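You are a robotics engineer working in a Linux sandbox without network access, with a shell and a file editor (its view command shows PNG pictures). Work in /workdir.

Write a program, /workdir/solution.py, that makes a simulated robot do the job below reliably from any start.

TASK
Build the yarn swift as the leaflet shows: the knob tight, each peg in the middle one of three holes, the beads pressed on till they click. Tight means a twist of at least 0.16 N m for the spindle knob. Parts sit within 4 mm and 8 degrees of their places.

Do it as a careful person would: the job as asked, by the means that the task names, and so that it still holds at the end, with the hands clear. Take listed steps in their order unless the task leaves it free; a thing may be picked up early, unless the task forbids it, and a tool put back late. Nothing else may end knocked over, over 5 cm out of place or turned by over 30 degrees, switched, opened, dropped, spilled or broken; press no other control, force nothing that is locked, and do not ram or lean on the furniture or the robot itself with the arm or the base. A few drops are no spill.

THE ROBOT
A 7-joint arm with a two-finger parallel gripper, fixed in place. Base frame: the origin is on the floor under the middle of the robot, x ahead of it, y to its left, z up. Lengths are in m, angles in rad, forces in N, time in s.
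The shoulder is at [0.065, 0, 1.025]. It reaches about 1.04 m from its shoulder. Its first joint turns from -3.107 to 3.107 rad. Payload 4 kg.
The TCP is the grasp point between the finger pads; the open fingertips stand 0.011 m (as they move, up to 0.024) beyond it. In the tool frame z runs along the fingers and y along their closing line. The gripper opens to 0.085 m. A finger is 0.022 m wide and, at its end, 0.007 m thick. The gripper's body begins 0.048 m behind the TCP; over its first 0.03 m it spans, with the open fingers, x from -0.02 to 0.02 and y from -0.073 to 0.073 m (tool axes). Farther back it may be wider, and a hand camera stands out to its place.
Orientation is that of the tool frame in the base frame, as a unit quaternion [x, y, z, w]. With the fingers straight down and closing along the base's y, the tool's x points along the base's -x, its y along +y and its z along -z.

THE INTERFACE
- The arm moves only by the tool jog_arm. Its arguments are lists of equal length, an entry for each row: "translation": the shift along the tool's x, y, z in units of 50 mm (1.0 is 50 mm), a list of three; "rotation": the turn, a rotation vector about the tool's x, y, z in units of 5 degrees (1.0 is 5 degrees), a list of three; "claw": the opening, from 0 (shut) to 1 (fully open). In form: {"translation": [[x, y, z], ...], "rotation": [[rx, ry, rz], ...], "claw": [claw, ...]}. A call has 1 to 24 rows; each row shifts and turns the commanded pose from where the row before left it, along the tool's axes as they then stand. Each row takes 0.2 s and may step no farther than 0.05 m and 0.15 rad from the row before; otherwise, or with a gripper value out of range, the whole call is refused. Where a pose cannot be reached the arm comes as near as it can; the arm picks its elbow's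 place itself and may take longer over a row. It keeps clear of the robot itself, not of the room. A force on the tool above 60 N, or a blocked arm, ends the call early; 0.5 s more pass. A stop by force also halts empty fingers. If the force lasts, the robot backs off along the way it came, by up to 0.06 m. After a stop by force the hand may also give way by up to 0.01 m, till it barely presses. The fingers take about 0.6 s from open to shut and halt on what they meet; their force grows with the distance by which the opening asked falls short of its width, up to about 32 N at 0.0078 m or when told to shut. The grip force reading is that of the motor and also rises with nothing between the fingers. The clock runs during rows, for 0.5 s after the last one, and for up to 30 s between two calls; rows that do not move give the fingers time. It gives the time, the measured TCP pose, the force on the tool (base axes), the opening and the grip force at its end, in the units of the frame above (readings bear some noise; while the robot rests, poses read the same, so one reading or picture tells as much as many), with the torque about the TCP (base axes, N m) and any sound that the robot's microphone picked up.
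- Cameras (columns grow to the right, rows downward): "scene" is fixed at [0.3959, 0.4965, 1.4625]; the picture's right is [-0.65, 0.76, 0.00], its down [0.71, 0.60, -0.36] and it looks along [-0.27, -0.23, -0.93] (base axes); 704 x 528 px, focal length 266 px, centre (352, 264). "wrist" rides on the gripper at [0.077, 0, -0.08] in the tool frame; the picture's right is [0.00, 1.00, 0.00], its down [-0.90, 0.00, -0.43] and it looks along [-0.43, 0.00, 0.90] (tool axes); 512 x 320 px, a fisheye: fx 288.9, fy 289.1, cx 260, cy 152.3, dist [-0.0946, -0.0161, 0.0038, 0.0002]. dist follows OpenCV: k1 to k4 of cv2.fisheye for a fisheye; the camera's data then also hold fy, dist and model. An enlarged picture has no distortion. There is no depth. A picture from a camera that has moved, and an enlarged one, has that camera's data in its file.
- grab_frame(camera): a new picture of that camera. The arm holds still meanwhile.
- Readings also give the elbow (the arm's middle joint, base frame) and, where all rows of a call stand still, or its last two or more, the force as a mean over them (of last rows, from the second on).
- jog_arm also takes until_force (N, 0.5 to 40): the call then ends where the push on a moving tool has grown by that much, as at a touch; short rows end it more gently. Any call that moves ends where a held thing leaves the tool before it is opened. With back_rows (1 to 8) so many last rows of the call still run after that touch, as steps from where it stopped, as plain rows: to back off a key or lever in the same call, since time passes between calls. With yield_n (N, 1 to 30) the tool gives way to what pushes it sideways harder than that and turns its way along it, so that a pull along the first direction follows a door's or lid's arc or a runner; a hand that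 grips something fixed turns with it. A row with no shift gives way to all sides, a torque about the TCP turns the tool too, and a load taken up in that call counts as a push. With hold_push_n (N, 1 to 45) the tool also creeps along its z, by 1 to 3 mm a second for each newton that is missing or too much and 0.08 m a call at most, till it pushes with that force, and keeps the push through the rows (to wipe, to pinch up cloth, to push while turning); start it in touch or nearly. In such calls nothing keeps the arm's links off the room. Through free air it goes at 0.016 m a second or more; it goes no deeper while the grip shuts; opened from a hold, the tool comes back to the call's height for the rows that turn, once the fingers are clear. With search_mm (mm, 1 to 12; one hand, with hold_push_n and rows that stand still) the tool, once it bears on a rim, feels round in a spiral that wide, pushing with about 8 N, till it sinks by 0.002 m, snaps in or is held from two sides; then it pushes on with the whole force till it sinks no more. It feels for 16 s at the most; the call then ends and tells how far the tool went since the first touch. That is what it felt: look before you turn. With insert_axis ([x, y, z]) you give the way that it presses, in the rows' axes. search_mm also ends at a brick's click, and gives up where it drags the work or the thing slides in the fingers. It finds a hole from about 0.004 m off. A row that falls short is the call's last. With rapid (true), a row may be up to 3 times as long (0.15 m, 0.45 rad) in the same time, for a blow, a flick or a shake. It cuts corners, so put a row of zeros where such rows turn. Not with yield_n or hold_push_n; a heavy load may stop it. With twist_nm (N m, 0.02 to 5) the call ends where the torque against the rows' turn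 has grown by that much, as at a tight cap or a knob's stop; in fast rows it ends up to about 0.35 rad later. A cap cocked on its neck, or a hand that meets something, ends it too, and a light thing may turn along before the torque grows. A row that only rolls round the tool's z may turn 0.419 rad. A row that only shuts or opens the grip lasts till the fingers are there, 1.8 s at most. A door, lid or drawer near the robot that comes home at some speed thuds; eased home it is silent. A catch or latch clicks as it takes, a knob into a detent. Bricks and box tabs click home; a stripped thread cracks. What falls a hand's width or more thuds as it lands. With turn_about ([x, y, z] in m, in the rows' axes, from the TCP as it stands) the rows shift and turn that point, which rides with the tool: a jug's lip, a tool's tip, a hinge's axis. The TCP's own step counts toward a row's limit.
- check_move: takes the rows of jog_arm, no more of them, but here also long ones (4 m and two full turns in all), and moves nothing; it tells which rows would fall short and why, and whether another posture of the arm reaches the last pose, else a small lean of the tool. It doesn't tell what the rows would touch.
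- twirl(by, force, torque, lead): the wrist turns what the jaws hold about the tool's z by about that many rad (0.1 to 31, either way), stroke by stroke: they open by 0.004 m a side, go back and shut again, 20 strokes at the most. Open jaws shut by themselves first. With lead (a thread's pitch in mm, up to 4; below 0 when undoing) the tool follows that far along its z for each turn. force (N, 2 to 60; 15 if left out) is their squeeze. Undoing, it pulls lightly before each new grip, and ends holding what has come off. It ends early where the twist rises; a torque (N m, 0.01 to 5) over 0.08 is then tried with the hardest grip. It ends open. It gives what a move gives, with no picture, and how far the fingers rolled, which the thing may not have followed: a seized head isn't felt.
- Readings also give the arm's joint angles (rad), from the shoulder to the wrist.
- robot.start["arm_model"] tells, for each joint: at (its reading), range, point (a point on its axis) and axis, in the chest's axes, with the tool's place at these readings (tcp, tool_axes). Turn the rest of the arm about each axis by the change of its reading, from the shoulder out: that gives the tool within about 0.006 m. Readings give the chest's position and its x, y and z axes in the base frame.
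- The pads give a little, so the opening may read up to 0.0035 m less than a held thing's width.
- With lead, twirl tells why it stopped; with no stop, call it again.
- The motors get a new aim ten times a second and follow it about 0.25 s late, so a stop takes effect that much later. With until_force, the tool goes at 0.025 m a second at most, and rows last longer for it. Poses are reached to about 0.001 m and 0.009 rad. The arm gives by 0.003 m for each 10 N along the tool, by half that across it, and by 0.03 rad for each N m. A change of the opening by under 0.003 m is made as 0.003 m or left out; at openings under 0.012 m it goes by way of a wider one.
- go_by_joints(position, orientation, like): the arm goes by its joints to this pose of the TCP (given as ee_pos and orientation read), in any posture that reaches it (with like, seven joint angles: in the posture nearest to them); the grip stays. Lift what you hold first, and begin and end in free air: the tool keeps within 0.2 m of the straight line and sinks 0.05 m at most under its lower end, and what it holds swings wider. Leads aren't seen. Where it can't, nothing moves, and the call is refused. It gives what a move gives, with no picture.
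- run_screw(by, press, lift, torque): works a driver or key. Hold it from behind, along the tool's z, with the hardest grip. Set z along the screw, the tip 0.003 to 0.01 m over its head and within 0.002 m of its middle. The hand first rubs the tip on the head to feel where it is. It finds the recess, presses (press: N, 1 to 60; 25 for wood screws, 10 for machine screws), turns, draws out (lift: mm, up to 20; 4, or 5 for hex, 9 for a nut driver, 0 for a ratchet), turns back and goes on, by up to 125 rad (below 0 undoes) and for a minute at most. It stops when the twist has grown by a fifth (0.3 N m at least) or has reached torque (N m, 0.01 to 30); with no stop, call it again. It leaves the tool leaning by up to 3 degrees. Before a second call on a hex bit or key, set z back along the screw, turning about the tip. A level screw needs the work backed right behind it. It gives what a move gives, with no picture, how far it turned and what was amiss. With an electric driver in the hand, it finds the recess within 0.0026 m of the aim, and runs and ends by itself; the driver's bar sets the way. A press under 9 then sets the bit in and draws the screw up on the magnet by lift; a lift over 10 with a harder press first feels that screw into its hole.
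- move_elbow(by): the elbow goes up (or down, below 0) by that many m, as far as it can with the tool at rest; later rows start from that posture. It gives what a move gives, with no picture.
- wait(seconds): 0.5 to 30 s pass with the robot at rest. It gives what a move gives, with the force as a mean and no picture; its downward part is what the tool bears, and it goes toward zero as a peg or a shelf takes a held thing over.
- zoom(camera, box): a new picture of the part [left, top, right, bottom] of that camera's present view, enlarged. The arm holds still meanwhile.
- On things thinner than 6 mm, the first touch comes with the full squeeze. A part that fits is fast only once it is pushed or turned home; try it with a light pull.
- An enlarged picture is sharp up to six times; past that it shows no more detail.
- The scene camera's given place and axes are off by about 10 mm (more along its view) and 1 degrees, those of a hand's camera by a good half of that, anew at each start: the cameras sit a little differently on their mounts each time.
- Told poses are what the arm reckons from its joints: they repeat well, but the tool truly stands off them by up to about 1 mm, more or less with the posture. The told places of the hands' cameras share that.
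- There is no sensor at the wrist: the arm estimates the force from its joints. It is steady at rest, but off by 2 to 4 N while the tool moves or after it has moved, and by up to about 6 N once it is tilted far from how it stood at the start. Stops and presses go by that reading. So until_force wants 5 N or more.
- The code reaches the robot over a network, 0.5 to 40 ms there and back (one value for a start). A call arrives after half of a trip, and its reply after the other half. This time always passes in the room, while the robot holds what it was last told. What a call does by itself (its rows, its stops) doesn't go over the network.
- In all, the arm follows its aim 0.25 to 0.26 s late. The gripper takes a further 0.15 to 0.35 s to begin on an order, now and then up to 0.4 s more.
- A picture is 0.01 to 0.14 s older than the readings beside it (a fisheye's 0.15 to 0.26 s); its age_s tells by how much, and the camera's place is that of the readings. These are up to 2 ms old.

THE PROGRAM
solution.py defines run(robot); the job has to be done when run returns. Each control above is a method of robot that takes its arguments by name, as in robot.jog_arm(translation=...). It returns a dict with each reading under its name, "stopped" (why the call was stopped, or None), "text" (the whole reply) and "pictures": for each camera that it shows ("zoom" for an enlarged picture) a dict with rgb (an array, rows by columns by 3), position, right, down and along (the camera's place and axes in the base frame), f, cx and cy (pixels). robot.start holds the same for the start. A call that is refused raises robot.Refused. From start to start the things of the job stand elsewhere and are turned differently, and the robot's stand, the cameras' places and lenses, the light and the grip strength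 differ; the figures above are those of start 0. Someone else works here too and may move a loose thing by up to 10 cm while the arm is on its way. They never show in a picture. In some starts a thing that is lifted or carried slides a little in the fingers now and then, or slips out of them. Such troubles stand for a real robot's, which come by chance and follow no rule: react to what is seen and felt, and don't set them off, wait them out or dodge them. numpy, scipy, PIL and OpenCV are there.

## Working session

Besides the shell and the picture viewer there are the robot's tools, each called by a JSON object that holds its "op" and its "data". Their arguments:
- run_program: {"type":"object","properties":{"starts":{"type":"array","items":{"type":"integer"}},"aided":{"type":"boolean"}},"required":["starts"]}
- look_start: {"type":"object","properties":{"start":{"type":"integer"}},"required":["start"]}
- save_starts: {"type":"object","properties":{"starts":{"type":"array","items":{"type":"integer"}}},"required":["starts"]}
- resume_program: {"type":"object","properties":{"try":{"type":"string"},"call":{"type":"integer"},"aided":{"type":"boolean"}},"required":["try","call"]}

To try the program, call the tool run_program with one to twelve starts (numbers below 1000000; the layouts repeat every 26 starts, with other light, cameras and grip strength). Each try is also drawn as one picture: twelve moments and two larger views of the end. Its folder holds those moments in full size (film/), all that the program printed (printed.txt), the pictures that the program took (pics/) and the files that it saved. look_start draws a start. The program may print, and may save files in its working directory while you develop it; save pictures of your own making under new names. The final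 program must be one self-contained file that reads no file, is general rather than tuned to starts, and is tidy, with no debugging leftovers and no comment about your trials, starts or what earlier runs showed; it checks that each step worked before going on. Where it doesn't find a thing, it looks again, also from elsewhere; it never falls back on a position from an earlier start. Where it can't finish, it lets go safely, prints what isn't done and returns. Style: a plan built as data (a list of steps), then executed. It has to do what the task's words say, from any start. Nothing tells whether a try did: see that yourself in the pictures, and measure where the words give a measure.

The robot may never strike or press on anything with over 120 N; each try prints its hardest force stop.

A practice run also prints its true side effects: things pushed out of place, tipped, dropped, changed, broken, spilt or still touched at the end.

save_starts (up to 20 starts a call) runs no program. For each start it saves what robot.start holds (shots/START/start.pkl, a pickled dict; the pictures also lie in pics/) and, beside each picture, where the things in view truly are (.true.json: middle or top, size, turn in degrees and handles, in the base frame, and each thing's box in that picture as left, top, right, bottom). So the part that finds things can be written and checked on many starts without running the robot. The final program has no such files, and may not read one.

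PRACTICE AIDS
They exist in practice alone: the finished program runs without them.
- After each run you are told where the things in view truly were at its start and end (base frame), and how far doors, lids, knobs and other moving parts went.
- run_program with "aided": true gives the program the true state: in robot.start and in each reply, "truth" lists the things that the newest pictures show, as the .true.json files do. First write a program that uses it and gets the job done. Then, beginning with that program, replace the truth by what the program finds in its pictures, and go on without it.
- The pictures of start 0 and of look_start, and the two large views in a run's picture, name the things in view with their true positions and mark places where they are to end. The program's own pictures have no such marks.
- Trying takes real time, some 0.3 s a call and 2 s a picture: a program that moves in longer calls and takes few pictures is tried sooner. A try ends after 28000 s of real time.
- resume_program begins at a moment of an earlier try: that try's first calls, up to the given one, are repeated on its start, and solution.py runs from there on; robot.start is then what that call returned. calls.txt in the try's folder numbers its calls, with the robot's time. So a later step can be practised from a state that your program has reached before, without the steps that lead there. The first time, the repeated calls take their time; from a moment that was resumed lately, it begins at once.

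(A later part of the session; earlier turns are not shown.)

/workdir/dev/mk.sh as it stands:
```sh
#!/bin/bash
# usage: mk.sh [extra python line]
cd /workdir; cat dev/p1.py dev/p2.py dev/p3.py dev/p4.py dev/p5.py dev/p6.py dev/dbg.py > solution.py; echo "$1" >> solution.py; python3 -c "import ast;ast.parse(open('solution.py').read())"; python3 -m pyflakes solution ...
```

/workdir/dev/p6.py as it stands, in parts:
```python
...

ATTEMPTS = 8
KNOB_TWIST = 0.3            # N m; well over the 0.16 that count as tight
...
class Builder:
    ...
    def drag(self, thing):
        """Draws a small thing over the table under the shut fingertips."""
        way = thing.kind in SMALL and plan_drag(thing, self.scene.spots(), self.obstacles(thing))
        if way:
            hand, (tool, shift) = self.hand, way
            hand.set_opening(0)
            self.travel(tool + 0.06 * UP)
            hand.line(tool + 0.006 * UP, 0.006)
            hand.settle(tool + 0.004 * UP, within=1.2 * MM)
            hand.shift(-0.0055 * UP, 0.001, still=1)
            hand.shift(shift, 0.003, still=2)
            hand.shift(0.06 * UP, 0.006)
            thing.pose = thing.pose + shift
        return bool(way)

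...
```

```bash
cd /workdir; awk '/^== bead 4 on/{f=1} f' runs/050_start64/log.txt | cut -c1-200 | grep -v "^   v[0-9]* peg bead q0.[0-6]" | head -150
```

```text
== bead 4 on its peg  t=1362
   t1365.8 [249.4 610.9 235.6] F [-0.6  0.9 -0.6] w41.7 el [ 256  201 1337] q [ 0.8  0.7 -0.8  1.3  0.6  1.  -0.3]  
   t1367.5 [249.1 611.1 235.8] F [0.2 0.3 1. ] w41.7 el [ 203  207 1362] q [ 1.   0.6 -0.5  1.3  0.3  0.9 -0.1]  
   t1369.1 [282.9 564.1 235.6] F [ 0.2  0.2 -0.3] w41.7 el [ 174  168 1393] q [ 1.   0.5 -0.2  1.5  0.   0.7  0.2]  
   t1371.8 [320.6 492.5 235.7] F [-0.1  0.2  0.4] w41.7 el [ 132  131 1418] q [ 1.1  0.4  0.2  1.8 -0.6  0.6  0.9]  
   t1374.9 [351.9 394.9 235.8] F [-1.2  0.2  0.1] w41.7 el [ 129   77 1433] q [ 0.9  0.2  0.3  2.1 -1.2  0.6  1.7]  
   t1377.2 [352.1 395.1 154.7] F [-0.2  0.5  0.9] w41.7 el [ 185  124 1406] q [ 0.8  0.4  0.2  2.2 -1.7  0.5  2.3]  
   t1378.2 [352.  395.  154.6] F [0.2 0.6 1. ] w41.7 el [ 185  124 1406] q [ 0.8  0.4  0.2  2.2 -1.7  0.5  2.3]  
   v159 cross q0.79 n275 at [386.51 586.08  62.  ] d [0.8  0.07 0.  ] rot [ 0.    0.   -0.49]
   t1379.3 [352.1 395.1 154.7] F [0.2 0.6 1. ] w41.7 el [ 185  124 1407] q [ 0.8  0.4  0.2  2.2 -1.7  0.5  2.3]  
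   v160 cross q0.78 n275 at [386.52 586.15  62.  ] d [0.01 0.07 0.  ] rot [0.   0.   0.03]
   t1381.1 [351.3 394.7 137.5] F [-0.9 -0.3  2.1] w41.7 el [ 197  137 1398] q [ 0.8  0.5  0.2  2.2 -1.8  0.6  2.4]  
   t1383.8 [351.2 394.4  94.8] F [-0.8  0.8  0.8] w41.7 el [ 223  175 1371] q [ 0.8  0.6  0.2  2.3 -2.   0.6  2.6]  
   t1384.9 [351.5 395.5  95.1] F [-0.6 -0.2  1.1] w41.7 el [ 223  175 1371] q [ 0.8  0.6  0.2  2.3 -2.   0.6  2.6]  
   t1386.0 [351.5 395.5  95. ] F [-0.7 -0.1  1.1] w30.0 el [ 223  175 1371] q [ 0.8  0.6  0.2  2.3 -2.   0.6  2.6]  
   t1388.3 [323.2 402.5  95.6] F [1.1 0.2 0.9] w30.0 el [ 177  199 1376] q [ 1.1  0.6  0.3  2.4 -2.4  0.6  2.7]  
   t1389.4 [323.2 402.5  95.6] F [0.8 0.2 0.9] w40.8 el [ 177  199 1376] q [ 1.1  0.6  0.3  2.4 -2.4  0.6  2.7]  
   t1391.3 [323.  401.2 145.7] F [ 0.3 -1.2 -0.9] w40.8 el [ 154  138 1411] q [ 1.   0.4  0.2  2.3 -2.2  0.4  2.5]  
   t1392.3 [322.9 401.3 145.5] F [ 0.2 -1.2 -1. ] w40.8 el [ 155  139 1411] q [ 1.   0.4  0.2  2.3 -2.2  0.4  2.5]  
   v161 cross q0.41 n261 at [386.23 585.62  62.  ] d [-0.29 -0.53  0.  ] rot [0.   0.   0.07]
   v161 cross q0.41 n261 at [386.23 585.62  62.  ] d [-0.29 -0.53  0.  ] rot [0.   0.   0.07]
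bead 4 on its peg: the fingers couldn't get at the peg bead
== bead 4 on its peg  t=1392
   t1395.7 [322.4 402.  187.6] F [-0.1 -0.4 -0.3] w40.8 el [ 141   86 1427] q [ 0.9  0.3  0.   2.3 -1.9  0.3  2.2]  
   t1397.2 [323.5 401.5 202.2] F [1.3 0.1 0.5] w40.8 el [ 155   53 1431] q [ 0.6  0.3 -0.3  2.2 -1.6  0.2  2. ]  
   t1398.7 [308.  419.  201.7] F [ 0.6 -0.3 -0.6] w40.8 el [ 121   84 1431] q [ 1.   0.3  0.   2.3 -2.3  0.2  2.4]  
   t1400.0 [282.4 444.9 202. ] F [0.8 0.3 0.5] w40.8 el [  45  132 1424] q [ 1.7  0.3  0.6  2.3 -2.9  0.2  2.7]  {'out of reach, approached as far as the arm can': "row 2 (row 2: the arm would meet th
   t1400.8 [281.8 446.6 201.9] F [ 0.5 -0.8  0.5] w40.8 el [  44  133 1424] q [ 1.7  0.3  0.7  2.3 -2.9  0.2  2.7]  {'out of reach, approached as far as the arm can': "row 1 (row 1: the arm would meet
   t1401.5 [281.7 446.5 201.9] F [ 0.4 -0.8  0.6] w40.8 el [  44  133 1424] q [ 1.7  0.3  0.6  2.3 -2.9  0.2  2.7]  {'out of reach, approached as far as the arm can': "row 1 (row 1: the arm would meet
   t1402.2 [281.8 446.5 202. ] F [ 0.4 -0.8  0.6] w40.8 el [  44  133 1424] q [ 1.7  0.3  0.6  2.3 -2.9  0.2  2.7]  {'out of reach, approached as far as the arm can': "row 1 (row 1: the arm would meet
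   t1402.9 [281.7 446.5 202. ] F [ 0.5 -0.8  0.6] w40.8 el [  44  133 1424] q [ 1.7  0.3  0.6  2.3 -2.9  0.2  2.7]  {'out of reach, approached as far as the arm can': "row 1 (row 1: the arm would meet
   t1403.6 [281.7 446.6 202.1] F [-1.  -0.5  0.9] w40.8 el [  42  134 1423] q [ 1.8  0.3  0.7  2.3 -2.9  0.2  2.7]  {'out of reach, approached as far as the arm can': "row 1 (row 1: the arm would meet
   t1404.3 [281.7 446.5 201.9] F [-1.  -0.5  0.9] w40.8 el [  42  134 1423] q [ 1.8  0.3  0.7  2.3 -2.9  0.2  2.7]  
   t1405.0 [281.7 446.5 201.9] F [-1.1 -0.5  0.9] w40.8 el [  42  134 1423] q [ 1.8  0.3  0.7  2.3 -2.9  0.2  2.7]  {'out of reach, approached as far as the arm can': "row 1 (row 1: the arm would meet
   t1405.7 [281.7 446.5 202. ] F [-1.  -0.5  0.9] w40.8 el [  42  134 1423] q [ 1.8  0.3  0.7  2.3 -2.9  0.2  2.7]  
   t1406.4 [281.7 446.5 202. ] F [-1.  -0.5  0.9] w40.8 el [  42  134 1423] q [ 1.8  0.3  0.7  2.3 -2.9  0.2  2.7]  {'out of reach, approached as far as the arm can': "row 1 (row 1: the arm would meet
   t1407.1 [281.7 446.5 202. ] F [-1.  -0.4  0.9] w40.8 el [  42  134 1423] q [ 1.8  0.3  0.7  2.3 -2.9  0.2  2.7]  
   t1407.8 [281.7 446.5 202. ] F [-1.  -0.5  0.9] w40.8 el [  42  134 1423] q [ 1.8  0.3  0.7  2.3 -2.9  0.2  2.7]  {'out of reach, approached as far as the arm can': "row 1 (row 1: the arm would meet
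   t1408.5 [281.7 446.5 202. ] F [-1.  -0.4  0.8] w40.8 el [  42  134 1423] q [ 1.8  0.3  0.7  2.3 -2.9  0.2  2.7]  
   t1409.2 [281.7 446.5 202. ] F [-1.  -0.5  0.9] w40.8 el [  42  134 1423] q [ 1.8  0.3  0.7  2.3 -2.9  0.2  2.7]  {'out of reach, approached as far as the arm can': "row 1 (row 1: the arm would meet
   t1409.9 [281.7 446.5 202. ] F [-1.  -0.5  0.9] w40.8 el [  42  134 1423] q [ 1.8  0.3  0.7  2.3 -2.9  0.2  2.7]  
   t1410.7 [281.7 446.5 202. ] F [-1.1 -0.5  0.9] w40.8 el [  42  134 1423] q [ 1.8  0.3  0.7  2.3 -2.9  0.2  2.7]  {'out of reach, approached as far as the arm can': "row 1 (row 1: the arm would meet
   t1411.4 [281.7 446.5 202. ] F [-1.  -0.5  0.9] w40.8 el [  42  134 1423] q [ 1.8  0.3  0.7  2.3 -2.9  0.2  2.7]  
   t1412.1 [281.7 446.5 202. ] F [-1.1 -0.5  0.8] w40.8 el [  42  134 1423] q [ 1.8  0.3  0.7  2.3 -2.9  0.2  2.7]  {'out of reach, approached as far as the arm can': "row 1 (row 1: the arm would meet
   t1412.8 [281.7 446.5 202. ] F [-1.1 -0.5  0.9] w40.8 el [  42  134 1423] q [ 1.8  0.3  0.7  2.3 -2.9  0.2  2.7]  
bead 4 on its peg: the hand doesn't get to its place
== bead 4 on its peg  t=1413
   t1414.7 [281.7 446.5 202. ] F [-1.  -0.5  0.9] w40.8 el [  42  134 1423] q [ 1.8  0.3  0.7  2.3 -2.9  0.2  2.7]  {'out of reach, approached as far as the arm can': "row 1 (row 1: the arm would meet
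   t1417.0 [250.8 516.3 250.9] F [0.8 0.3 0.5] w40.8 el [  63  120 1428] q [ 1.6  0.3  0.5  2.2 -2.3  0.3  2.2]  
   t1419.5 [207.2 555.1 279.2] F [ 1.1  1.  -0.1] w40.8 el [  79  115 1429] q [ 1.5  0.3  0.3  2.1 -1.7  0.4  1.6]  
   t1421.9 [183.7 551.8 285.5] F [ 0.4  0.4 -0.1] w40.8 el [  93  107 1429] q [ 1.3  0.3  0.2  2.  -1.1  0.5  1.1]  
   t1424.2 [212.7 522.6 283.1] F [-0.4  0.7  0.9] w40.8 el [  98  101 1430] q [ 1.3  0.3  0.2  1.8 -0.6  0.6  0.5]  
   t1426.6 [301.6 485.3 303.5] F [ 0.2  1.3 -0.2] w40.8 el [ 112   90 1432] q [ 1.1  0.2 -0.   1.7 -0.   0.7  0. ]  
   t1429.7 [272.  494.8 265.5] F [0.6 0.4 1.1] w40.8 el [ 123   92 1430] q [ 1.   0.3 -0.3  1.9  0.6  0.5 -0.8]  
   t1433.0 [241.7 502.6 228.3] F [1.1 0.1 1.5] w40.8 el [ 110  134 1420] q [ 1.3  0.4 -0.3  2.   1.2  0.6 -1.7]  
   t1435.2 [211.8 508.8 190.4] F [0.  0.5 0.7] w40.8 el [ 135  208 1382] q [ 1.3  0.6 -0.6  2.   1.5  1.  -2.3]  
   t1436.6 [196.6 511.3 171.4] F [ 0.4 -0.5  1.4] w40.8 el [ 136  253 1352] q [ 1.3  0.7 -0.6  2.   1.6  1.2 -2.4]  
   t1437.9 [196.7 511.3 171.2] F [ 0.4 -0.5  1.4] w85.2 el [ 136  253 1352] q [ 1.3  0.7 -0.6  2.   1.6  1.2 -2.4]  
   t1438.9 [196.7 511.3 171.3] F [ 0.4 -0.5  1.3] w85.2 el [ 136  252 1351] q [ 1.3  0.7 -0.6  2.   1.6  1.2 -2.4]  
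   t1440.9 [196.7 511.3 171.2] F [ 0.4 -0.4  1.3] w32.7 el [ 136  252 1351] q [ 1.3  0.7 -0.6  2.   1.6  1.2 -2.4]  
   t1441.7 [196.7 511.3 171.3] F [ 0.4 -0.5  1.3] w32.7 el [ 136  252 1351] q [ 1.3  0.7 -0.6  2.   1.6  1.2 -2.4]  
   t1443.0 [292.9 564.6 171.1] F [-0.7  0.9  0.1] w32.7 el [ 164  251 1345] q [ 1.2  0.7 -0.5  1.8  1.6  1.  -2.2]  
   t1444.0 [292.2 564.1 142.7] F [0.1 0.3 1.5] w32.7 el [ 166  268 1330] q [ 1.2  0.8 -0.4  1.8  1.7  1.  -2.3]  
   t1445.2 [292.3 564.7  84.6] F [0.4 0.  0.6] w32.7 el [ 170  305 1291] q [ 1.2  0.9 -0.4  1.8  1.8  1.  -2.5]  
   t1446.2 [292.3 564.7  84.9] F [0.5 0.  0.7] w32.7 el [ 171  305 1292] q [ 1.2  0.9 -0.4  1.8  1.8  1.  -2.5]  
   v162 peg bead q0.88 n60 at [312.57 571.21  13.38] d [-0.52  0.54  2.38] rot [0.   0.   2.64]
bead 4 on its peg: the peg bead has been moved
== bead 4 on its peg  t=1446
   t1456.8 [292.2 564.6  84.9] F [0.5 0.1 0.8] w32.7 el [ 171  305 1292] q [ 1.2  0.9 -0.4  1.8  1.8  1.  -2.5]  
   t1458.1 [292.2 564.7 158.3] F [ 0.9 -0.4 -0.7] w32.7 el [ 164  260 1338] q [ 1.2  0.7 -0.5  1.8  1.7  1.  -2.3]  
   t1458.8 [292.2 564.7 157.8] F [ 1.  -0.5 -0.7] w32.7 el [ 164  260 1338] q [ 1.2  0.7 -0.5  1.8  1.7  1.  -2.3]  
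   t1460.1 [291.6 564.5  84.7] F [-0.2  0.2  1.9] w32.7 el [ 169  305 1291] q [ 1.2  0.9 -0.4  1.8  1.8  1.  -2.5]  
   t1461.8 [291.5 564.8  67.8] F [-0.1 -0.1  2.2] w32.7 el [ 172  316 1279] q [ 1.2  0.9 -0.4  1.8  1.8  1.  -2.5]  
   t1464.6 [291.5 564.7  25. ] F [0.7 0.3 1.8] w32.7 el [ 175  340 1245] q [ 1.3  1.  -0.4  1.8  1.9  1.  -2.6]  
   t1465.7 [289.9 564.8  25.3] F [-2.  -1.1  2.1] w21.6 el [ 175  340 1245] q [ 1.3  1.  -0.4  1.8  1.9  1.  -2.6]  
   t1468.2 [291.5 564.1  85.1] F [ 0.8  0.8 -0.1] w21.6 el [ 171  305 1291] q [ 1.2  0.9 -0.4  1.8  1.8  1.  -2.5]  
   t1469.9 [291.5 564.5 160.7] F [-0.3 -0.8 -0.5] w21.6 el [ 166  260 1339] q [ 1.2  0.7 -0.5  1.8  1.7  1.  -2.3]  
   t1470.9 [291.7 564.3 160.4] F [0.9 0.2 0.5] w21.6 el [ 186  260 1331] q [ 1.1  0.8 -0.6  1.8  1.7  1.  -2.3]  
   t1473.0 [239.3 506.3 160.1] F [ 0.2  1.1 -0.4] w21.6 el [ 223  191 1361] q [ 0.9  0.7 -0.8  2.2  2.2  0.9 -2.4]  
   t1474.1 [226.8 491.7 160.4] F [0.9 0.2 0. ] w21.6 el [ 258  175 1351] q [ 0.8  0.7 -0.9  2.3  2.2  1.  -2.3]  
   t1475.7 [227.  491.8  57.9] F [-0.1 -0.2  1.7] w21.6 el [ 306  265 1239] q [ 0.8  1.  -0.8  2.4  2.5  1.3 -2.5]  
   t1479.2 [226.7 492.1  25.1] F [-1.1 -0.7  4.2] w21.6 el [ 316  286 1197] q [ 0.9  1.2 -0.8  2.3  2.6  1.3 -2.5]  
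   t1480.3 [227.  491.6  23.3] F [-0.1 -1.1  2.2] w33.3 el [ 315  286 1195] q [ 0.9  1.2 -0.8  2.3  2.6  1.3 -2.5]  
   t1482.2 [227.4 491.   73.2] F [0.4 0.2 0.4] w33.3 el [ 307  252 1252] q [ 0.8  1.  -0.8  2.4  2.5  1.2 -2.5]  
bead 4 on its peg: the fingers couldn't get at the peg bead
== bead 4 on its peg  t=1482
   t1485.7 [222.3 483.6 126.8] F [ 0.6 -0.3  0. ] w33.3 el [ 306  175 1317] q [ 0.6  0.8 -1.1  2.2  2.   1.  -2.1]  
   t1487.3 [219.  480.3 153.2] F [-0.1 -0.6 -0.5] w33.3 el [ 294  145 1343] q [ 0.6  0.7 -1.1  2.1  1.7  0.8 -1.8]  
   t1489.8 [213.3 472.6 207.4] F [ 0.8  0.3 -0.4] w33.3 el [ 256  108 1381] q [ 0.5  0.6 -1.2  1.9  1.1  0.8 -1.2]  
   t1491.1 [213.2 472.5 207.4] F [ 0.8  0.3 -0.5] w85.2 el [ 256  108 1381] q [ 0.5  0.6 -1.2  1.9  1.1  0.8 -1.2]  
   t1492.2 [213.2 472.5 207.4] F [ 0.8  0.3 -0.4] w85.2 el [ 256  108 1381] q [ 0.5  0.6 -1.2  1.9  1.1  0.8 -1.2]  
   t1494.5 [213.2 472.5 207.4] F [ 0.8  0.3 -0.5] w33.3 el [ 256  108 1381] q [ 0.5  0.6 -1.2  1.9  1.1  0.8 -1.2]  
   t1496.3 [231.6 500.4  87.3] F [0.4 0.3 0.8] w33.3 el [ 269  195 1334] q [ 0.8  0.8 -0.8  2.   1.5  0.6 -1.5]  
   t1497.3 [231.8 500.4  87.2] F [0.7 0.  0.8] w33.3 el [ 269  195 1334] q [ 0.8  0.8 -0.8  2.   1.5  0.6 -1.5]  
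bead 4 on its peg: the peg bead has been moved
== bead 4 on its peg  t=1497
   t1507.9 [231.9 502.6 161.3] F [1.3 0.3 0.6] w33.3 el [ 244  164 1366] q [ 0.8  0.6 -0.8  1.8  0.9  0.8 -1.1]  
   t1509.2 [231.5 504.6 211.7] F [ 0.4 -0.5 -0.2] w33.3 el [ 237  156 1373] q [ 0.8  0.6 -0.9  1.6  0.7  1.  -0.9]  
   t1510.7 [232.  504.  210.1] F [-0.7  0.   0.4] w85.2 el [ 237  156 1373] q [ 0.8  0.6 -0.9  1.6  0.7  1.  -0.9]  
   t1511.7 [232.  504.  210.1] F [-0.7  0.   0.4] w85.2 el [ 237  156 1373] q [ 0.8  0.6 -0.9  1.6  0.7  1.  -0.9]  
   t1513.5 [231.9 504.  210.1] F [-0.7  0.   0.4] w32.7 el [ 237  156 1373] q [ 0.8  0.6 -0.9  1.6  0.7  1.  -0.9]  
   t1514.9 [235.1 506.1  84.9] F [1.9 1.1 1.2] w32.7 el [ 276  238 1296] q [ 0.9  0.9 -0.7  1.5  0.6  1.  -0.8]  
   t1515.9 [235.3 505.5  85.7] F [2.  1.1 1.1] w32.7 el [ 276  238 1297] q [ 0.9  0.9 -0.7  1.5  0.6  1.  -0.8]  
   v164 peg bead q0.75 n84 at [239.79 511.36  10.28] d [-0.32 -0.59 -0.72] rot [0.   0.   0.41]
   v164 peg bead q0.75 n84 at [239.8  511.37  10.29] d [-0.16 -0.7  -0.71] rot [-0.   -0.   -0.68]
   t1524.4 [235.8 506.2  66.8] F [ 0.6 -0.2  0.6] w32.7 el [ 279  244 1288] q [ 0.9  0.9 -0.7  1.5  0.6  1.  -0.8]  
   t1527.1 [235.4 506.2  25. ] F [0.6 0.1 1.3] w32.7 el [ 283  262 1268] q [ 0.9  1.  -0.6  1.5  0.7  0.9 -0.8]  
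   t1528.2 [235.5 506.2  25. ] F [ 1.4 -0.9  1.3] w21.6 el [ 283  262 1268] q [ 0.9  1.  -0.6  1.5  0.7  0.9 -0.8]  
   t1529.9 [235.9 506.3  57.9] F [ 1.1  0.5 -0.1] w21.6 el [ 277  248 1285] q [ 0.9  0.9 -0.7  1.5  0.6  1.  -0.8]  
   t1532.5 [235.8 505.9 160.4] F [ 0.5  0.  -1.2] w21.6 el [ 237  217 1339] q [ 0.9  0.7 -0.6  1.4  0.4  1.1 -0.6]  
   t1537.4 [235.8 502.7 160.2] F [1.4 0.1 0.4] w21.6 el [ 209  222 1348] q [ 1.   0.7 -0.4  1.4  0.3  1.1 -2.1]  
   t1539.2 [234.7 501.7 160.1] F [-1.   0.2  0.2] w21.6 el [ 189  226 1355] q [ 1.1  0.7 -0.3  1.4  0.2  1.1 -2.4]  
   t1540.5 [235.2 500.9  57.8] F [-0.6 -0.3  1.3] w21.6 el [ 209  265 1313] q [ 1.1  0.8 -0.3  1.5  0.3  0.8 -2.5]  
   t1544.1 [235.9 501.7  24.4] F [ 0.2 -0.4  5. ] w21.6 el [ 214  281 1297] q [ 1.1  0.9 -0.2  1.5  0.3  0.8 -2.5]  
   t1545.2 [235.9 501.4  23.3] F [0.7 0.2 3.2] w33.3 el [ 214  282 1296] q [ 1.1  0.9 -0.2  1.5  0.3  0.8 -2.5]  
   t1547.1 [236.7 501.5  73.9] F [ 0.4 -0.3 -0.2] w32.7 el [ 205  259 1322] q [ 1.1  0.8 -0.3  1.5  0.2  0.9 -2.5]  
   t1552.2 [235.3 502.  144.6] F [-0.1 -0.6 -0.4] w32.7 el [ 204  212 1359] q [ 1.   0.7 -0.5  1.6  0.5  0.9 -1.1]  
   t1557.0 [234.  502.2 196.8] F [-0.3 -0.4 -0.2] w32.7 el [ 218  153 1382] q [ 0.8  0.6 -0.6  1.6  0.2  0.9  0.4]  
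   t1559.0 [234.1 502.2 210.2] F [0.9 0.6 0.2] w32.7 el [ 225  152 1380] q [ 0.8  0.6 -0.5  1.5  0.1  0.9  0.8]  
   t1560.5 [234.1 502.2 210.1] F [1.  0.6 0.1] w85.2 el [ 225  152 1380] q [ 0.8  0.6 -0.5  1.5  0.1  0.9  0.8]  
   t1561.5 [234.1 502.2 210.2] F [1.  0.6 0.1] w85.2 el [ 225  152 1380] q [ 0.8  0.6 -0.5  1.5  0.1  0.9  0.8]  
   t1562.8 [234.1 502.2 210.2] F [1.  0.6 0.1] w32.7 el [ 225  152 1380] q [ 0.8  0.6 -0.5  1.5  0.1  0.9  0.8]  
   t1564.8 [232.2 507.2  88.1] F [0.  0.2 1.6] w32.7 el [ 187  321 1265] q [ 1.2  1.  -0.4  1.1  0.5  1.4  0.5]  
   t1565.8 [233.  507.6  87.6] F [ 0.  -0.8  1.9] w32.7 el [ 187  321 1265] q [ 1.2  1.  -0.4  1.1  0.5  1.4  0.5]  
   v165 peg bead q0.93 n60 at [240.07 496.05  10.74] d [ 0.5   0.44 -0.26] rot [ 0.   -0.    0.48]
   t1567.6 [232.7 507.5  69.4] F [ 0.5 -0.6  0.3] w32.7 el [ 191  325 1256] q [ 1.2  1.  -0.4  1.2  0.5  1.4  0.5]  
   t1570.3 [233.3 507.2  27.2] F [0.6 0.3 1.1] w32.7 el [ 192  340 1235] q [ 1.2  1.1 -0.3  1.2  0.5  1.3  0.4]  
   t1571.6 [233.3 507.3  27.4] F [0.6 0.4 1.2] w21.6 el [ 192  340 1235] q [ 1.2  1.1 -0.3  1.2  0.5  1.3  0.4]  
   t1573.3 [233.4 507.4  60.6] F [ 0.5 -1.2 -0.7] w21.6 el [ 190  330 1252] q [ 1.2  1.  -0.3  1.2  0.5  1.3  0.4]  
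   t1575.1 [233.  507.8 201.1] F [ 0.2  0.  -0.6] w21.6 el [ 190  292 1298] q [ 1.2  0.9 -0.5  1.   0.5  1.7  0.5]  
   t1577.8 [274.7 498.7 200.9] F [ 1.3 -0.6 -1. ] w21.6 el [ 273  139 1360] q [ 0.6  0.7 -0.8  1.5  0.4  1.   0.5]  
   t1579.6 [295.1 493.2 201.1] F [-0.8  0.9  0. ] w21.6 el [ 330   55 1343] q [ 0.2  0.7 -1.1  1.8  0.6  0.6  0.3]  
   t1581.1 [308.  489.  200.7] F [-0.2  0.1  0.3] w21.6 el [ 358    9 1321] q [ 0.1  0.8 -1.2  1.9  0.8  0.3  0.1]  
   t1583.1 [321.9 484.2 200.3] F [ 0.4  0.5 -1. ] w21.6 el [ 342    4 1337] q [ 0.   0.7 -1.   2.1  1.  -0.1 -0.1]  
   t1584.5 [328.7 482.2 200.7] F [-0.6  0.9  0.3] w21.6 el [ 327   22 1348] q [ 0.1  0.7 -0.8  2.2  0.9 -0.4 -0. ]  
   t1586.4 [342.1 476.8 200.8] F [-1.9  0.2  0.3] w21.6 el [ 349   46 1328] q [ 0.2  0.8 -0.6  2.3  0.8 -0.8  0.2]  
   t1587.5 [342.5 477.  200.6] F [-0.4  0.8  0.3] w21.6 el [ 332   68 1338] q [ 0.3  0.7 -0.5  2.3  0.9 -0.8  0.1]  
   t1588.5 [342.4 477.1 200.8] F [-0.5  0.8  0.3] w21.6 el [ 332   66 1339] q [ 0.3  0.7 -0.5  2.3  0.9 -0.8  0.1]  
   v166 cross q0.66 n322 at [387.12 585.2   62.  ] d [ 0.89 -0.42  0.  ] rot [0.   0.   0.73]
   t1589.6 [342.4 477.1 200.8] F [-0.5  0.8  0.4] w21.6 el [ 332   66 1339] q [ 0.3  0.7 -0.5  2.3  0.9 -0.8  0.1]  
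   v167 cross q0.66 n322 at [387.11 585.32  62.  ] d [-0.01  0.12  0.  ] rot [0. 0. 0.]
   t1590.7 [342.4 477.1 200.8] F [-0.5  0.8  0.3] w21.6 el [ 332   66 1339] q [ 0.3  0.7 -0.5  2.3  0.9 -0.8  0.1]  
   v168 peg bead q0.92 n38 at [343.74 493.97 186.66] d [ 0.13  0.54 -1.18] rot [-0.22 -0.28  0.  ]
   v168 yarn peg q0.86 n80 at [340.84 452.73  66.8 ] d [-2.41  0.95  0.  ] rot [0. 0. 0.]
   v168 yarn peg q0.88 n80 at [340.84 452.72  66.8 ] d [-2.41  0.94  0.  ] rot [0. 0. 0.]
   t1592.2 [339.5 434.8 192.5] F [-0.3  0.8  0.4] w21.6 el [ 344   37 1331] q [ 0.2  0.8 -0.5  2.3  1.  -0.9  0.1]  
   t1593.5 [339.9 436.7 184.9] F [0.  0.2 1.1] w21.6 el [ 351   42 1325] q [ 0.2  0.8 -0.5  2.3  1.  -0.9  0.1]  
   t1594.6 [340.  436.7 185. ] F [0.  0.1 1. ] w21.6 el [ 351   42 1325] q [ 0.2  0.8 -0.5  2.3  1.  -0.9  0.1]  
   t1595.7 [340.3 435.1 184.1] F [ 0.9  0.3 -0.1] w21.6 el [ 352   41 1324] q [ 0.2  0.8 -0.5  2.3  1.  -0.9  0.1]  
   t1596.8 [339.5 435.6 185.3] F [0.2 0.2 0.7] w21.6 el [ 352   41 1325] q [ 0.2  0.8 -0.5  2.3  1.  -0.9  0.1]  
```

```bash
cd /workdir; sed -n '/^== brass collar/,$p' runs/049_start29/log.txt | cut -c1-170 | head -48; grep -n " 43[0-9]\.\| 44[0-9]\." runs/049_start29/calls.txt | cut -c1-150 | head -30
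```

```text
== brass collar on the arms  t=405
   t407.1 [564.1 227.6 218.9] F [ 0.2 -1.   0.7] w41.2 el [ 318   -8 1357] q [-0.   0.7 -0.6  1.3  0.2  1.1  1. ]  
   t411.9 [696.8 129.2 218.2] F [ 0.  -0.1  0.5] w41.2 el [ 335  -30 1340] q [-0.1  0.7 -0.6  1.3  0.5  1.  -0.4]  
   t415.1 [775.4  32.6 218.1] F [-0.6 -0.8  0.5] w41.2 el [ 400   10 1271] q [ 0.   1.  -0.4  0.8  0.8  1.3 -1.3]  
   t416.5 [790.8   8.1 217.8] F [-0.8  0.   0.6] w41.2 el [ 425   29 1232] q [ 0.1  1.1 -0.4  0.5  0.7  1.5 -1.3]  
   t417.2 [791.1   8.  218.3] F [-0.9 -0.1  0.8] w41.2 el [ 425   27 1232] q [ 0.1  1.1 -0.4  0.5  0.7  1.5 -1.3]  
   t418.6 [790.5   7.9 218.3] F [-0.7 -0.1  1.3] w84.9 el [ 424   28 1233] q [ 0.1  1.1 -0.4  0.5  0.7  1.5 -1.3]  
   t419.6 [790.5   7.9 218.2] F [-0.7 -0.1  1.2] w84.9 el [ 424   28 1233] q [ 0.1  1.1 -0.4  0.5  0.7  1.5 -1.3]  
   t421.0 [790.5   7.9 218.2] F [-0.8 -0.2  1.1] w46.8 el [ 424   28 1233] q [ 0.1  1.1 -0.4  0.5  0.7  1.5 -1.3]  
   t422.4 [802.6 -18.6  86.2] F [-1.  -0.4  0.3] w46.8 el [ 448   -2 1187] q [ 0.   1.2 -0.4  0.7  0.9  1.2 -1.5]  
   t423.5 [802.8 -18.4  87.3] F [-1.3 -1.1  0.2] w46.8 el [ 448   -2 1187] q [ 0.   1.2 -0.4  0.7  0.9  1.2 -1.5]  
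   v72 brass collar q0.93 n80 at [804.77 -21.91   0.12] d [ 0.28 -0.    0.12] rot [0. 0. 0.]
   t425.3 [802.5 -18.5  68.4] F [0.1 1.1 0.1] w46.8 el [ 450   -2 1179] q [ 0.   1.2 -0.4  0.7  0.9  1.2 -1.5]  
   t428.0 [802.6 -19.1  26.5] F [0.  0.1 1.4] w46.8 el [ 459    0 1160] q [ 0.   1.2 -0.4  0.8  0.9  1.1 -1.5]  
   t429.6 [802.7 -19.1  26.9] F [-0.1  0.1  1.5] w0.0 el [ 458    0 1160] q [ 0.   1.2 -0.4  0.8  0.9  1.1 -1.5]  
   t430.9 [802.6 -19.1  26.9] F [-0.1  0.1  1.4] w47.7 el [ 458    0 1160] q [ 0.   1.2 -0.4  0.8  0.9  1.1 -1.5]  
   t433.1 [802.7 -18.8  87.9] F [-0.2 -1.6  1.1] w47.7 el [ 446    1 1188] q [ 0.   1.2 -0.4  0.7  0.8  1.2 -1.5]  
brass collar on the arms: the fingers missed the brass collar
== brass collar on the arms  t=433
   t436.8 [791.7 -28.2 150. ] F [-1.5  0.7  1.1] w47.7 el [ 381  -76 1286] q [-0.2  0.9 -0.5  1.1  0.6  0.8 -0.6]  
   t441.3 [779.6 -37.2 210.8] F [-1.4 -1.1  0.7] w47.7 el [ 367 -139 1276] q [-0.4  0.9 -0.6  0.9  0.2  1.1  0.7]  
   t442.4 [778.1 -38.8 218.1] F [-0.1 -2.8  0. ] w47.7 el [ 373 -139 1269] q [-0.4  1.  -0.6  0.8  0.1  1.2  0.9]  
   t443.7 [778.2 -38.8 218.1] F [-0.3 -1.9 -0.5] w85.3 el [ 373 -140 1269] q [-0.4  1.  -0.6  0.8  0.1  1.2  0.9]  
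   t444.8 [778.2 -38.8 218.2] F [-0.3 -1.9 -0.6] w85.3 el [ 373 -140 1269] q [-0.4  1.  -0.6  0.8  0.1  1.2  0.9]  
   t445.9 [778.2 -38.8 218.1] F [-0.4 -2.  -0.6] w85.3 el [ 373 -140 1269] q [-0.4  1.  -0.6  0.8  0.1  1.2  0.9]  
   v73 brass collar q1.00 n80 at [772.98 -70.51   1.24] d [ 0.98 -2.51  1.24] rot [0. 0. 0.]
brass collar on the arms: the brass collar has been moved
== brass collar on the arms  t=446
   t450.7 [733.3 -52.8 255.6] F [-0.1 -0.3  0.5] w85.3 el [ 275 -150 1353] q [-0.6  0.7 -0.8  1.4  0.5  0.7 -0. ]  
   t452.8 [711.3 -58.4 274.8] F [0.4 0.5 1.8] w85.3 el [ 243  -95 1391] q [-0.4  0.5 -0.6  1.6  0.6  0.5 -0.5]  
   t453.9 [711.4 -58.3 274.3] F [0.3 0.5 1.7] w85.3 el [ 244  -95 1391] q [-0.4  0.5 -0.6  1.6  0.6  0.5 -0.5]  
   t455.0 [711.4 -58.3 274.4] F [0.3 0.5 1.7] w85.3 el [ 244  -95 1391] q [-0.4  0.5 -0.6  1.6  0.6  0.5 -0.5]  
   v74 brass collar q1.00 n80 at [773.7  -70.72   0.69] d [-1.3  -1.72  0.69] rot [0. 0. 0.]
brass collar on the arms: the fingers couldn't get at the brass collar
== brass collar on the arms  t=455
   t457.5 [711.4 -58.3 274.4] F [0.2 0.5 1.8] w85.3 el [ 244  -95 1391] q [-0.4  0.5 -0.6  1.6  0.6  0.5 -0.5]  
   t458.5 [711.4 -58.3 274.4] F [0.2 0.5 1.8] w85.3 el [ 244  -95 1391] q [-0.4  0.5 -0.6  1.6  0.6  0.5 -0.5]  
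   t459.6 [711.4 -58.3 274.4] F [0.3 0.4 1.8] w85.3 el [ 244  -95 1391] q [-0.4  0.5 -0.6  1.6  0.6  0.5 -0.5]  
   v75 brass collar q1.00 n80 at [773.7  -70.71   0.78] d [-2.3  -1.71  0.78] rot [0. 0. 0.]
brass collar on the arms: the fingers couldn't get at the brass collar
== brass collar on the arms  t=460
   t462.3 [711.4 -58.3 274.4] F [0.3 0.6 1.7] w85.3 el [ 244  -95 1391] q [-0.4  0.5 -0.6  1.6  0.6  0.5 -0.5]  
   t463.3 [711.4 -58.3 274.4] F [0.2 0.5 1.6] w85.3 el [ 244  -95 1391] q [-0.4  0.5 -0.6  1.6  0.6  0.5 -0.5]  
   t464.5 [711.4 -58.3 274.4] F [0.2 0.6 1.7] w85.3 el [ 244  -95 1391] q [-0.4  0.5 -0.6  1.6  0.6  0.5 -0.5]  
   v76 brass collar q1.00 n80 at [773.69 -70.72   0.8 ] d [-1.31 -1.72  0.8 ] rot [0. 0. 0.]
brass collar on the arms: the fingers couldn't get at the brass collar
== brass collar on the arms  t=464
   t467.1 [711.4 -58.3 274.4] F [0.3 0.4 1.7] w85.3 el [ 244  -95 1391] q [-0.4  0.5 -0.6  1.6  0.6  0.5 -0.5]  
332:332 430.9 s jog_arm
333:333 433.1 s jog_arm
334:334 436.8 s go_by_joints
335:335 441.3 s go_by_joints
336:336 442.4 s go_by_joints
337:337 443.7 s jog_arm
338:338 444.8 s wait
339:339 444.8 s grab_frame
340:340 445.9 s wait
341:341 445.9 s zoom
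```

```bash
cd /workdir; sed -i 's/^ATTEMPTS = 8/ATTEMPTS = 12/' dev/p6.py; dev/mk.sh "_LOG['verbose']=True; _LOG['state']='/workdir/runs/049_start29/state_0446.pkl'; _LOG['until']='brass collar on the arms'"
```

```text
(no output)
```

{"op": "resume_program", "data": {"try": "049_start29", "call": 341}}

```text
start 29: the program ran to its end; ended at 539 s after 55 calls; force stops 0; side effects: none; picture: runs/051_start29/film.png
truly, at the start (base frame, m): swift base middle [0.565, 0.261, 0.794], turned -53.0 degrees; ball bearing middle [0.811, 0.08, 0.745], turned -50.0 degrees; thrust washer middle [0.759, 0.139, 0.744], turned 20.0 degrees; brass collar middle [0.805, -0.022, 0.746], turned 142.0 degrees; pale arm middle [0.484, 0.159, 0.751], turned -46.0 degrees; dark arm middle [0.453, 0.101, 0.751], turned -45.0 degrees; yarn peg middle [0.665, -0.049, 0.795], turned 100.0 degrees; yarn rest disc middle [0.358, 0.423, 0.745], turned 128.0 degrees; yarn peg middle [0.714, -0.04, 0.795], turned 100.0 degrees; yarn rest disc middle [0.444, 0.33, 0.745], turned 177.0 degrees; yarn peg middle [0.674, -0.098, 0.795], turned 100.0 degrees; yarn rest disc middle [0.178, 0.4, 0.745], turned 134.0 degrees; yarn peg middle [0.723, -0.09, 0.795], turned 100.0 degrees; yarn rest disc middle [0.275, 0.372, 0.745], turned 111.0 degrees; spindle knob middle [0.627, 0.109, 0.749], turned 80.0 degrees; peg bead middle [0.503, 0.37, 0.75], turned -96.0 degrees
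truly, at the end (base frame, m): swift base middle [0.564, 0.261, 0.794], turned -53.0 degrees; thrust washer middle [0.565, 0.261, 0.797], turned 25.0 degrees; brass collar middle [0.565, 0.261, 0.83], turned -142.0 degrees; pale arm middle [0.565, 0.262, 0.813], turned -2.0 degrees; dark arm middle [0.565, 0.262, 0.813], turned 89.0 degrees; yarn peg middle [0.665, -0.049, 0.795], turned 100.0 degrees; yarn rest disc middle [0.358, 0.423, 0.745], turned 128.0 degrees; yarn peg middle [0.714, -0.04, 0.795], turned 100.0 degrees; yarn rest disc middle [0.444, 0.33, 0.745], turned 177.0 degrees; yarn peg middle [0.674, -0.098, 0.795], turned 100.0 degrees; yarn rest disc middle [0.178, 0.4, 0.745], turned 134.0 degrees; yarn peg middle [0.723, -0.09, 0.795], turned 100.0 degrees; yarn rest disc middle [0.275, 0.372, 0.745], turned 111.0 degrees; spindle knob middle [0.627, 0.109, 0.749], turned 80.0 degrees; peg bead middle [0.503, 0.37, 0.75], turned -96.0 degrees; peg bead middle [0.481, 0.519, 0.75], turned 40.0 degrees
brass collar on the arms: the fingers couldn't get at the brass collar
brass collar on the arms: the brass collar has been moved
brass collar on the arms: the fingers couldn't get at the brass collar
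brass collar on the arms: dev stop
```

```bash
cd /workdir; cut -c1-170 runs/051_start29/log.txt | head -70; sed -n 1,12p runs/051_start29/printed.txt
```

```text
   t445.9 [778.6 -38.5 218.1] F [-0.3 -2.  -0.5] w85.3 el [ 373 -140 1269] q [-0.4  1.  -0.6  0.8  0.1  1.2  0.9]  {'5.49 times; it has an f, cx and cy of its own': ''}
== brass collar on the arms  t=446
   t449.9 [778.6 -38.5 218.2] F [-0.4 -2.  -0.5] w0.0 el [ 373 -140 1269] q [-0.4  1.  -0.6  0.8  0.1  1.2  0.9]  
   t453.5 [777.  -70.4  97.7] F [ 0.3 -0.4  1.1] w0.0 el [ 404 -106 1243] q [-0.3  1.  -0.4  1.   0.4  1.  -0.1]  
   t456.0 [777.1 -70.5  43. ] F [-1.1 -1.2  0.1] w0.0 el [ 417 -107 1219] q [-0.3  1.1 -0.4  1.   0.4  0.9 -0.1]  
   t457.9 [777.5 -70.5  38.3] F [-1.1 -1.7  0.6] w0.0 el [ 418 -107 1217] q [-0.3  1.1 -0.4  1.   0.4  0.8 -0.1]  
   t461.5 [814.8 -72.1  38.6] F [-1.5 -0.4 -0.8] w0.0 el [ 439  -96 1178] q [-0.2  1.2 -0.4  0.8  0.4  1.  -0.1]  
   t464.0 [816.  -71.7  99.8] F [-1.   0.2  0.2] w0.0 el [ 429  -92 1204] q [-0.2  1.1 -0.4  0.7  0.4  1.1 -0. ]  
brass collar on the arms: the fingers couldn't get at the brass collar
== brass collar on the arms  t=464
   t468.0 [783.5 -88.2 218. ] F [-1.8 -1.6 -0.4] w0.0 el [ 377 -157 1250] q [-0.4  1.  -0.6  0.7  0.1  1.3  0.9]  
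   t469.5 [783.6 -88.3 218.2] F [-1.9 -1.7 -0.5] w85.3 el [ 377 -157 1250] q [-0.4  1.  -0.6  0.7  0.1  1.3  0.9]  
   t470.6 [783.6 -88.3 218.2] F [-1.9 -1.7 -0.4] w85.3 el [ 377 -157 1250] q [-0.4  1.  -0.6  0.7  0.1  1.3  0.9]  
   t471.7 [783.6 -88.3 218.2] F [-1.8 -1.7 -0.4] w85.3 el [ 377 -157 1250] q [-0.4  1.  -0.6  0.7  0.1  1.3  0.9]  
   v1 brass collar q1.00 n80 at [773.3  -70.58   1.28] d [ 0.46 -2.55  1.28] rot [0. 0. 0.]
brass collar on the arms: the brass collar has been moved
== brass collar on the arms  t=472
   t475.5 [783.6 -88.3 218.2] F [-1.8 -1.6 -0.4] w0.0 el [ 377 -157 1250] q [-0.4  1.  -0.6  0.7  0.1  1.3  0.9]  
   t479.7 [777.3 -70.4  97. ] F [-1.  -1.1  0. ] w0.0 el [ 404 -102 1243] q [-0.3  1.  -0.4  1.   0.5  1.  -0.2]  
   t482.2 [777.8 -71.1  43.8] F [-0.8 -0.5  0.1] w0.0 el [ 417 -103 1220] q [-0.3  1.1 -0.4  1.   0.5  0.9 -0.3]  
   t483.4 [777.5 -71.2  41.7] F [ 0.3 -0.4  0.6] w0.0 el [ 417 -103 1220] q [-0.3  1.1 -0.4  1.   0.5  0.8 -0.3]  
   t485.3 [777.7 -71.6  37.1] F [ 0.2 -1.1  1.6] w0.0 el [ 420 -102 1217] q [-0.3  1.1 -0.4  1.   0.5  0.8 -0.3]  
   t488.8 [813.8 -71.7  37.2] F [-1.6 -0.6  3.1] w0.0 el [ 438  -93 1181] q [-0.2  1.2 -0.4  0.8  0.5  1.  -0.2]  
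   t491.4 [814.2 -71.6  96.8] F [0.2 0.4 0.1] w0.0 el [ 429  -89 1207] q [-0.2  1.1 -0.4  0.7  0.4  1.1 -0.2]  
brass collar on the arms: the fingers couldn't get at the brass collar
== brass collar on the arms  t=491
   t495.7 [787.  -43.7 206.2] F [-1.  -0.4 -0.7] w0.0 el [ 416   -8 1247] q [-0.   1.  -0.4  0.7  0.7  1.4 -1.3]  
   t496.7 [784.1 -40.5 217.6] F [-0.3  0.4  0.4] w0.0 el [ 423    5 1237] q [ 0.   1.  -0.3  0.6  0.7  1.5 -1.4]  
   t498.2 [784.1 -40.6 217.8] F [-0.5  0.3  0.5] w85.3 el [ 423    5 1237] q [ 0.   1.  -0.3  0.6  0.7  1.5 -1.4]  
   t499.3 [784.1 -40.6 217.8] F [-0.4  0.3  0.5] w85.3 el [ 423    5 1237] q [ 0.   1.  -0.3  0.6  0.7  1.5 -1.4]  
   t500.7 [784.1 -40.6 217.8] F [-0.4  0.4  0.4] w47.1 el [ 423    5 1237] q [ 0.   1.  -0.3  0.6  0.7  1.5 -1.4]  
   t502.0 [808.7 -69.1  86.9] F [-1.   1.2  1.6] w47.1 el [ 452   -6 1175] q [ 0.   1.2 -0.3  0.6  0.7  1.3 -1.4]  
   t503.1 [808.5 -68.7  86.7] F [-0.8  1.2  0.9] w47.1 el [ 452   -6 1175] q [ 0.   1.2 -0.3  0.6  0.7  1.3 -1.4]  
   v2 brass collar q0.96 n80 at [807.11 -70.82   0.16] d [-2.89  1.18  0.16] rot [0. 0. 0.]
   t504.9 [805.8 -66.8  68.7] F [0.  0.4 1.4] w47.1 el [ 454   -5 1173] q [ 0.   1.2 -0.3  0.7  0.7  1.2 -1.5]  
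   t507.6 [805.1 -67.2  26. ] F [-0.3  1.1  1.2] w47.1 el [ 461   -3 1153] q [ 0.   1.3 -0.3  0.7  0.7  1.1 -1.5]  
   t509.3 [805.5 -67.2  26.4] F [-0.1  1.   1.2] w36.0 el [ 461   -3 1153] q [ 0.   1.3 -0.3  0.7  0.7  1.1 -1.5]  
   t511.0 [805.6 -67.1  59.6] F [-0.9 -0.1  0. ] w36.0 el [ 456   -7 1167] q [-0.   1.2 -0.3  0.7  0.7  1.2 -1.5]  
   t512.5 [805.4 -67.2 161. ] F [-0.7  0.  -2. ] w36.0 el [ 442   -1 1201] q [ 0.   1.1 -0.3  0.5  0.7  1.4 -1.3]  
   t515.0 [722.   79.7 162.1] F [ 0.3 -0.2 -1.6] w35.7 el [ 369   17 1310] q [ 0.1  0.8 -0.4  1.2  0.8  1.  -1.4]  
   t517.4 [533.1 240.5 161.2] F [ 0.2 -0.1  0. ] w35.7 el [ 266   29 1389] q [ 0.2  0.5 -0.6  1.9  0.9  0.6 -1.2]  
   t518.3 [512.4 250.5 161.6] F [-0.9  0.4 -1.5] w35.7 el [ 258   29 1395] q [ 0.2  0.5 -0.6  1.9  1.   0.6 -1.2]  
   t519.1 [512.9 250.5 154. ] F [-0.9  0.2 -0.9] w35.7 el [ 261   33 1393] q [ 0.2  0.5 -0.6  1.9  1.   0.6 -1.2]  
   t520.1 [513.  250.5 153.9] F [-1.   0.2 -1. ] w35.7 el [ 261   33 1393] q [ 0.2  0.5 -0.6  1.9  1.   0.6 -1.2]  
   v3 brass collar q0.99 n74 at [516.78 251.09 127.04] d [-0.06 -0.11 -0.46] rot [ 0.11 -0.27  0.  ]
   v3 base q0.94 n82 at [564.16 261.08  -0.  ] d [ 0.83 -0.76  0.  ] rot [0. 0. 0.]
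   v3 base q0.94 n82 at [564.16 261.08  -0.  ] d [ 0.83 -0.76  0.  ] rot [0. 0. 0.]
   t522.0 [560.8 259.7 146.3] F [-1.  -0.5 -0.7] w35.7 el [ 296   35 1370] q [ 0.2  0.6 -0.6  1.8  1.   0.6 -1.1]  
   t523.3 [560.3 261.  138.1] F [ 0.4 -0.2 -0.4] w35.7 el [ 298   41 1369] q [ 0.2  0.6 -0.5  1.8  1.   0.6 -1.2]  
   t524.4 [560.2 261.2 138.8] F [ 0.4 -0.6 -0.6] w35.7 el [ 298   41 1369] q [ 0.2  0.6 -0.5  1.8  1.   0.6 -1.2]  
   t525.6 [560.6 260.  138.6] F [ 0.4 -0.1 -1.1] w35.7 el [ 299   40 1369] q [ 0.2  0.6 -0.5  1.8  1.   0.6 -1.2]  
   t528.6 [561.  260.1 110.6] F [-0.6  0.3  1.8] w35.7 el [ 310   54 1359] q [ 0.2  0.7 -0.5  1.8  1.   0.5 -1.2]  
   t529.7 [561.1 260.1 109.4] F [-0.7  0.   0.2] w47.1 el [ 311   55 1358] q [ 0.2  0.7 -0.5  1.8  1.   0.5 -1.2]  
   t531.7 [561.9 259.7 159.7] F [0.9 0.7 1.2] w47.1 el [ 291   32 1374] q [ 0.2  0.6 -0.6  1.8  0.9  0.6 -1.1]  
   t532.7 [561.7 259.5 159.2] F [0.8 0.8 1. ] w47.1 el [ 291   32 1374] q [ 0.2  0.6 -0.6  1.8  0.9  0.6 -1.1]  
   v4 cross q0.67 n256 at [565.07 262.12  62.  ] d [0.91 1.04 0.  ] rot [0.   0.   1.49]
   t533.9 [561.7 259.5 159.2] F [0.8 0.8 1.1] w47.1 el [ 291   32 1374] q [ 0.2  0.6 -0.6  1.8  0.9  0.6 -1.1]  
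   v5 cross q0.66 n254 at [565.02 262.11  62.  ] d [-0.05 -0.01  0.  ] rot [ 0.    0.   -0.02]
   t535.0 [561.7 259.5 159.2] F [0.9 0.8 1.1] w47.1 el [ 291   32 1374] q [ 0.2  0.6 -0.6  1.8  0.9  0.6 -1.1]  
   v6 brass collar q0.97 n73 at [564.55 260.89  84.08] d [-0.47 -1.22  0.08] rot [-0.05  0.11 -0.  ]
brass collar on the arms: dev stop
Not done: knob, screwed tight; peg 1 in its middle hole; peg 2 in its middle hole; peg 3 in its middle hole; peg 4 in its middle hole; check the pegs; disc 1 over its peg
   t537.4 [437.3 276.6 265.9] F [-1.  -0.6 -0.8] w47.1 el [ 223  -21 1411] q [-0.1  0.4 -1.   1.7  0.5  1.  -0.6]  
   t538.9 [379.1 273.2 319.9] F [ 0.4  0.3 -0.4] w47.1 el [ 210  -44 1416] q [-0.2  0.4 -1.3  1.6  0.5  1.2 -0.4]  
brass collar on the arms: the fingers couldn't get at the brass collar
brass collar on the arms: the brass collar has been moved
brass collar on the arms: the fingers couldn't get at the brass collar
brass collar on the arms: dev stop
```

View /workdir/runs/051_start29/film.png

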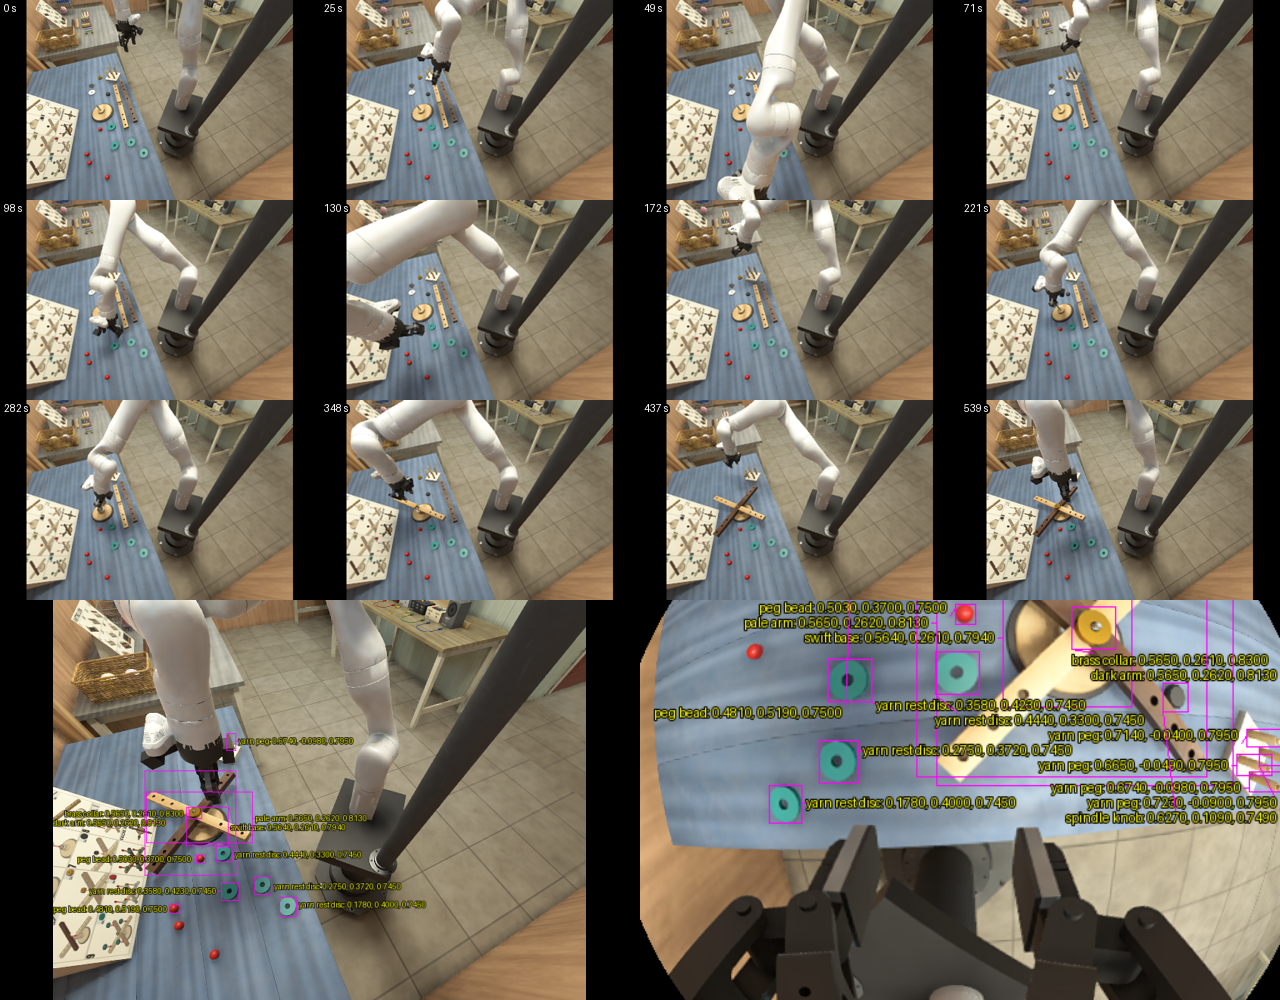

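```bash
cd /workdir; sed -i 's/hand.shift(-0.0055 \* UP, 0.001, still=1)/hand.shift(-0.007 * UP, 0.001, still=1)/' dev/p6.py; grep -n "0.007 \* UP" dev/p6.py; dev/mk.sh "_LOG['verbose']=True; _LOG['drops']=2"
```

```text
310:            hand.shift(-0.007 * UP, 0.001, still=1)
```

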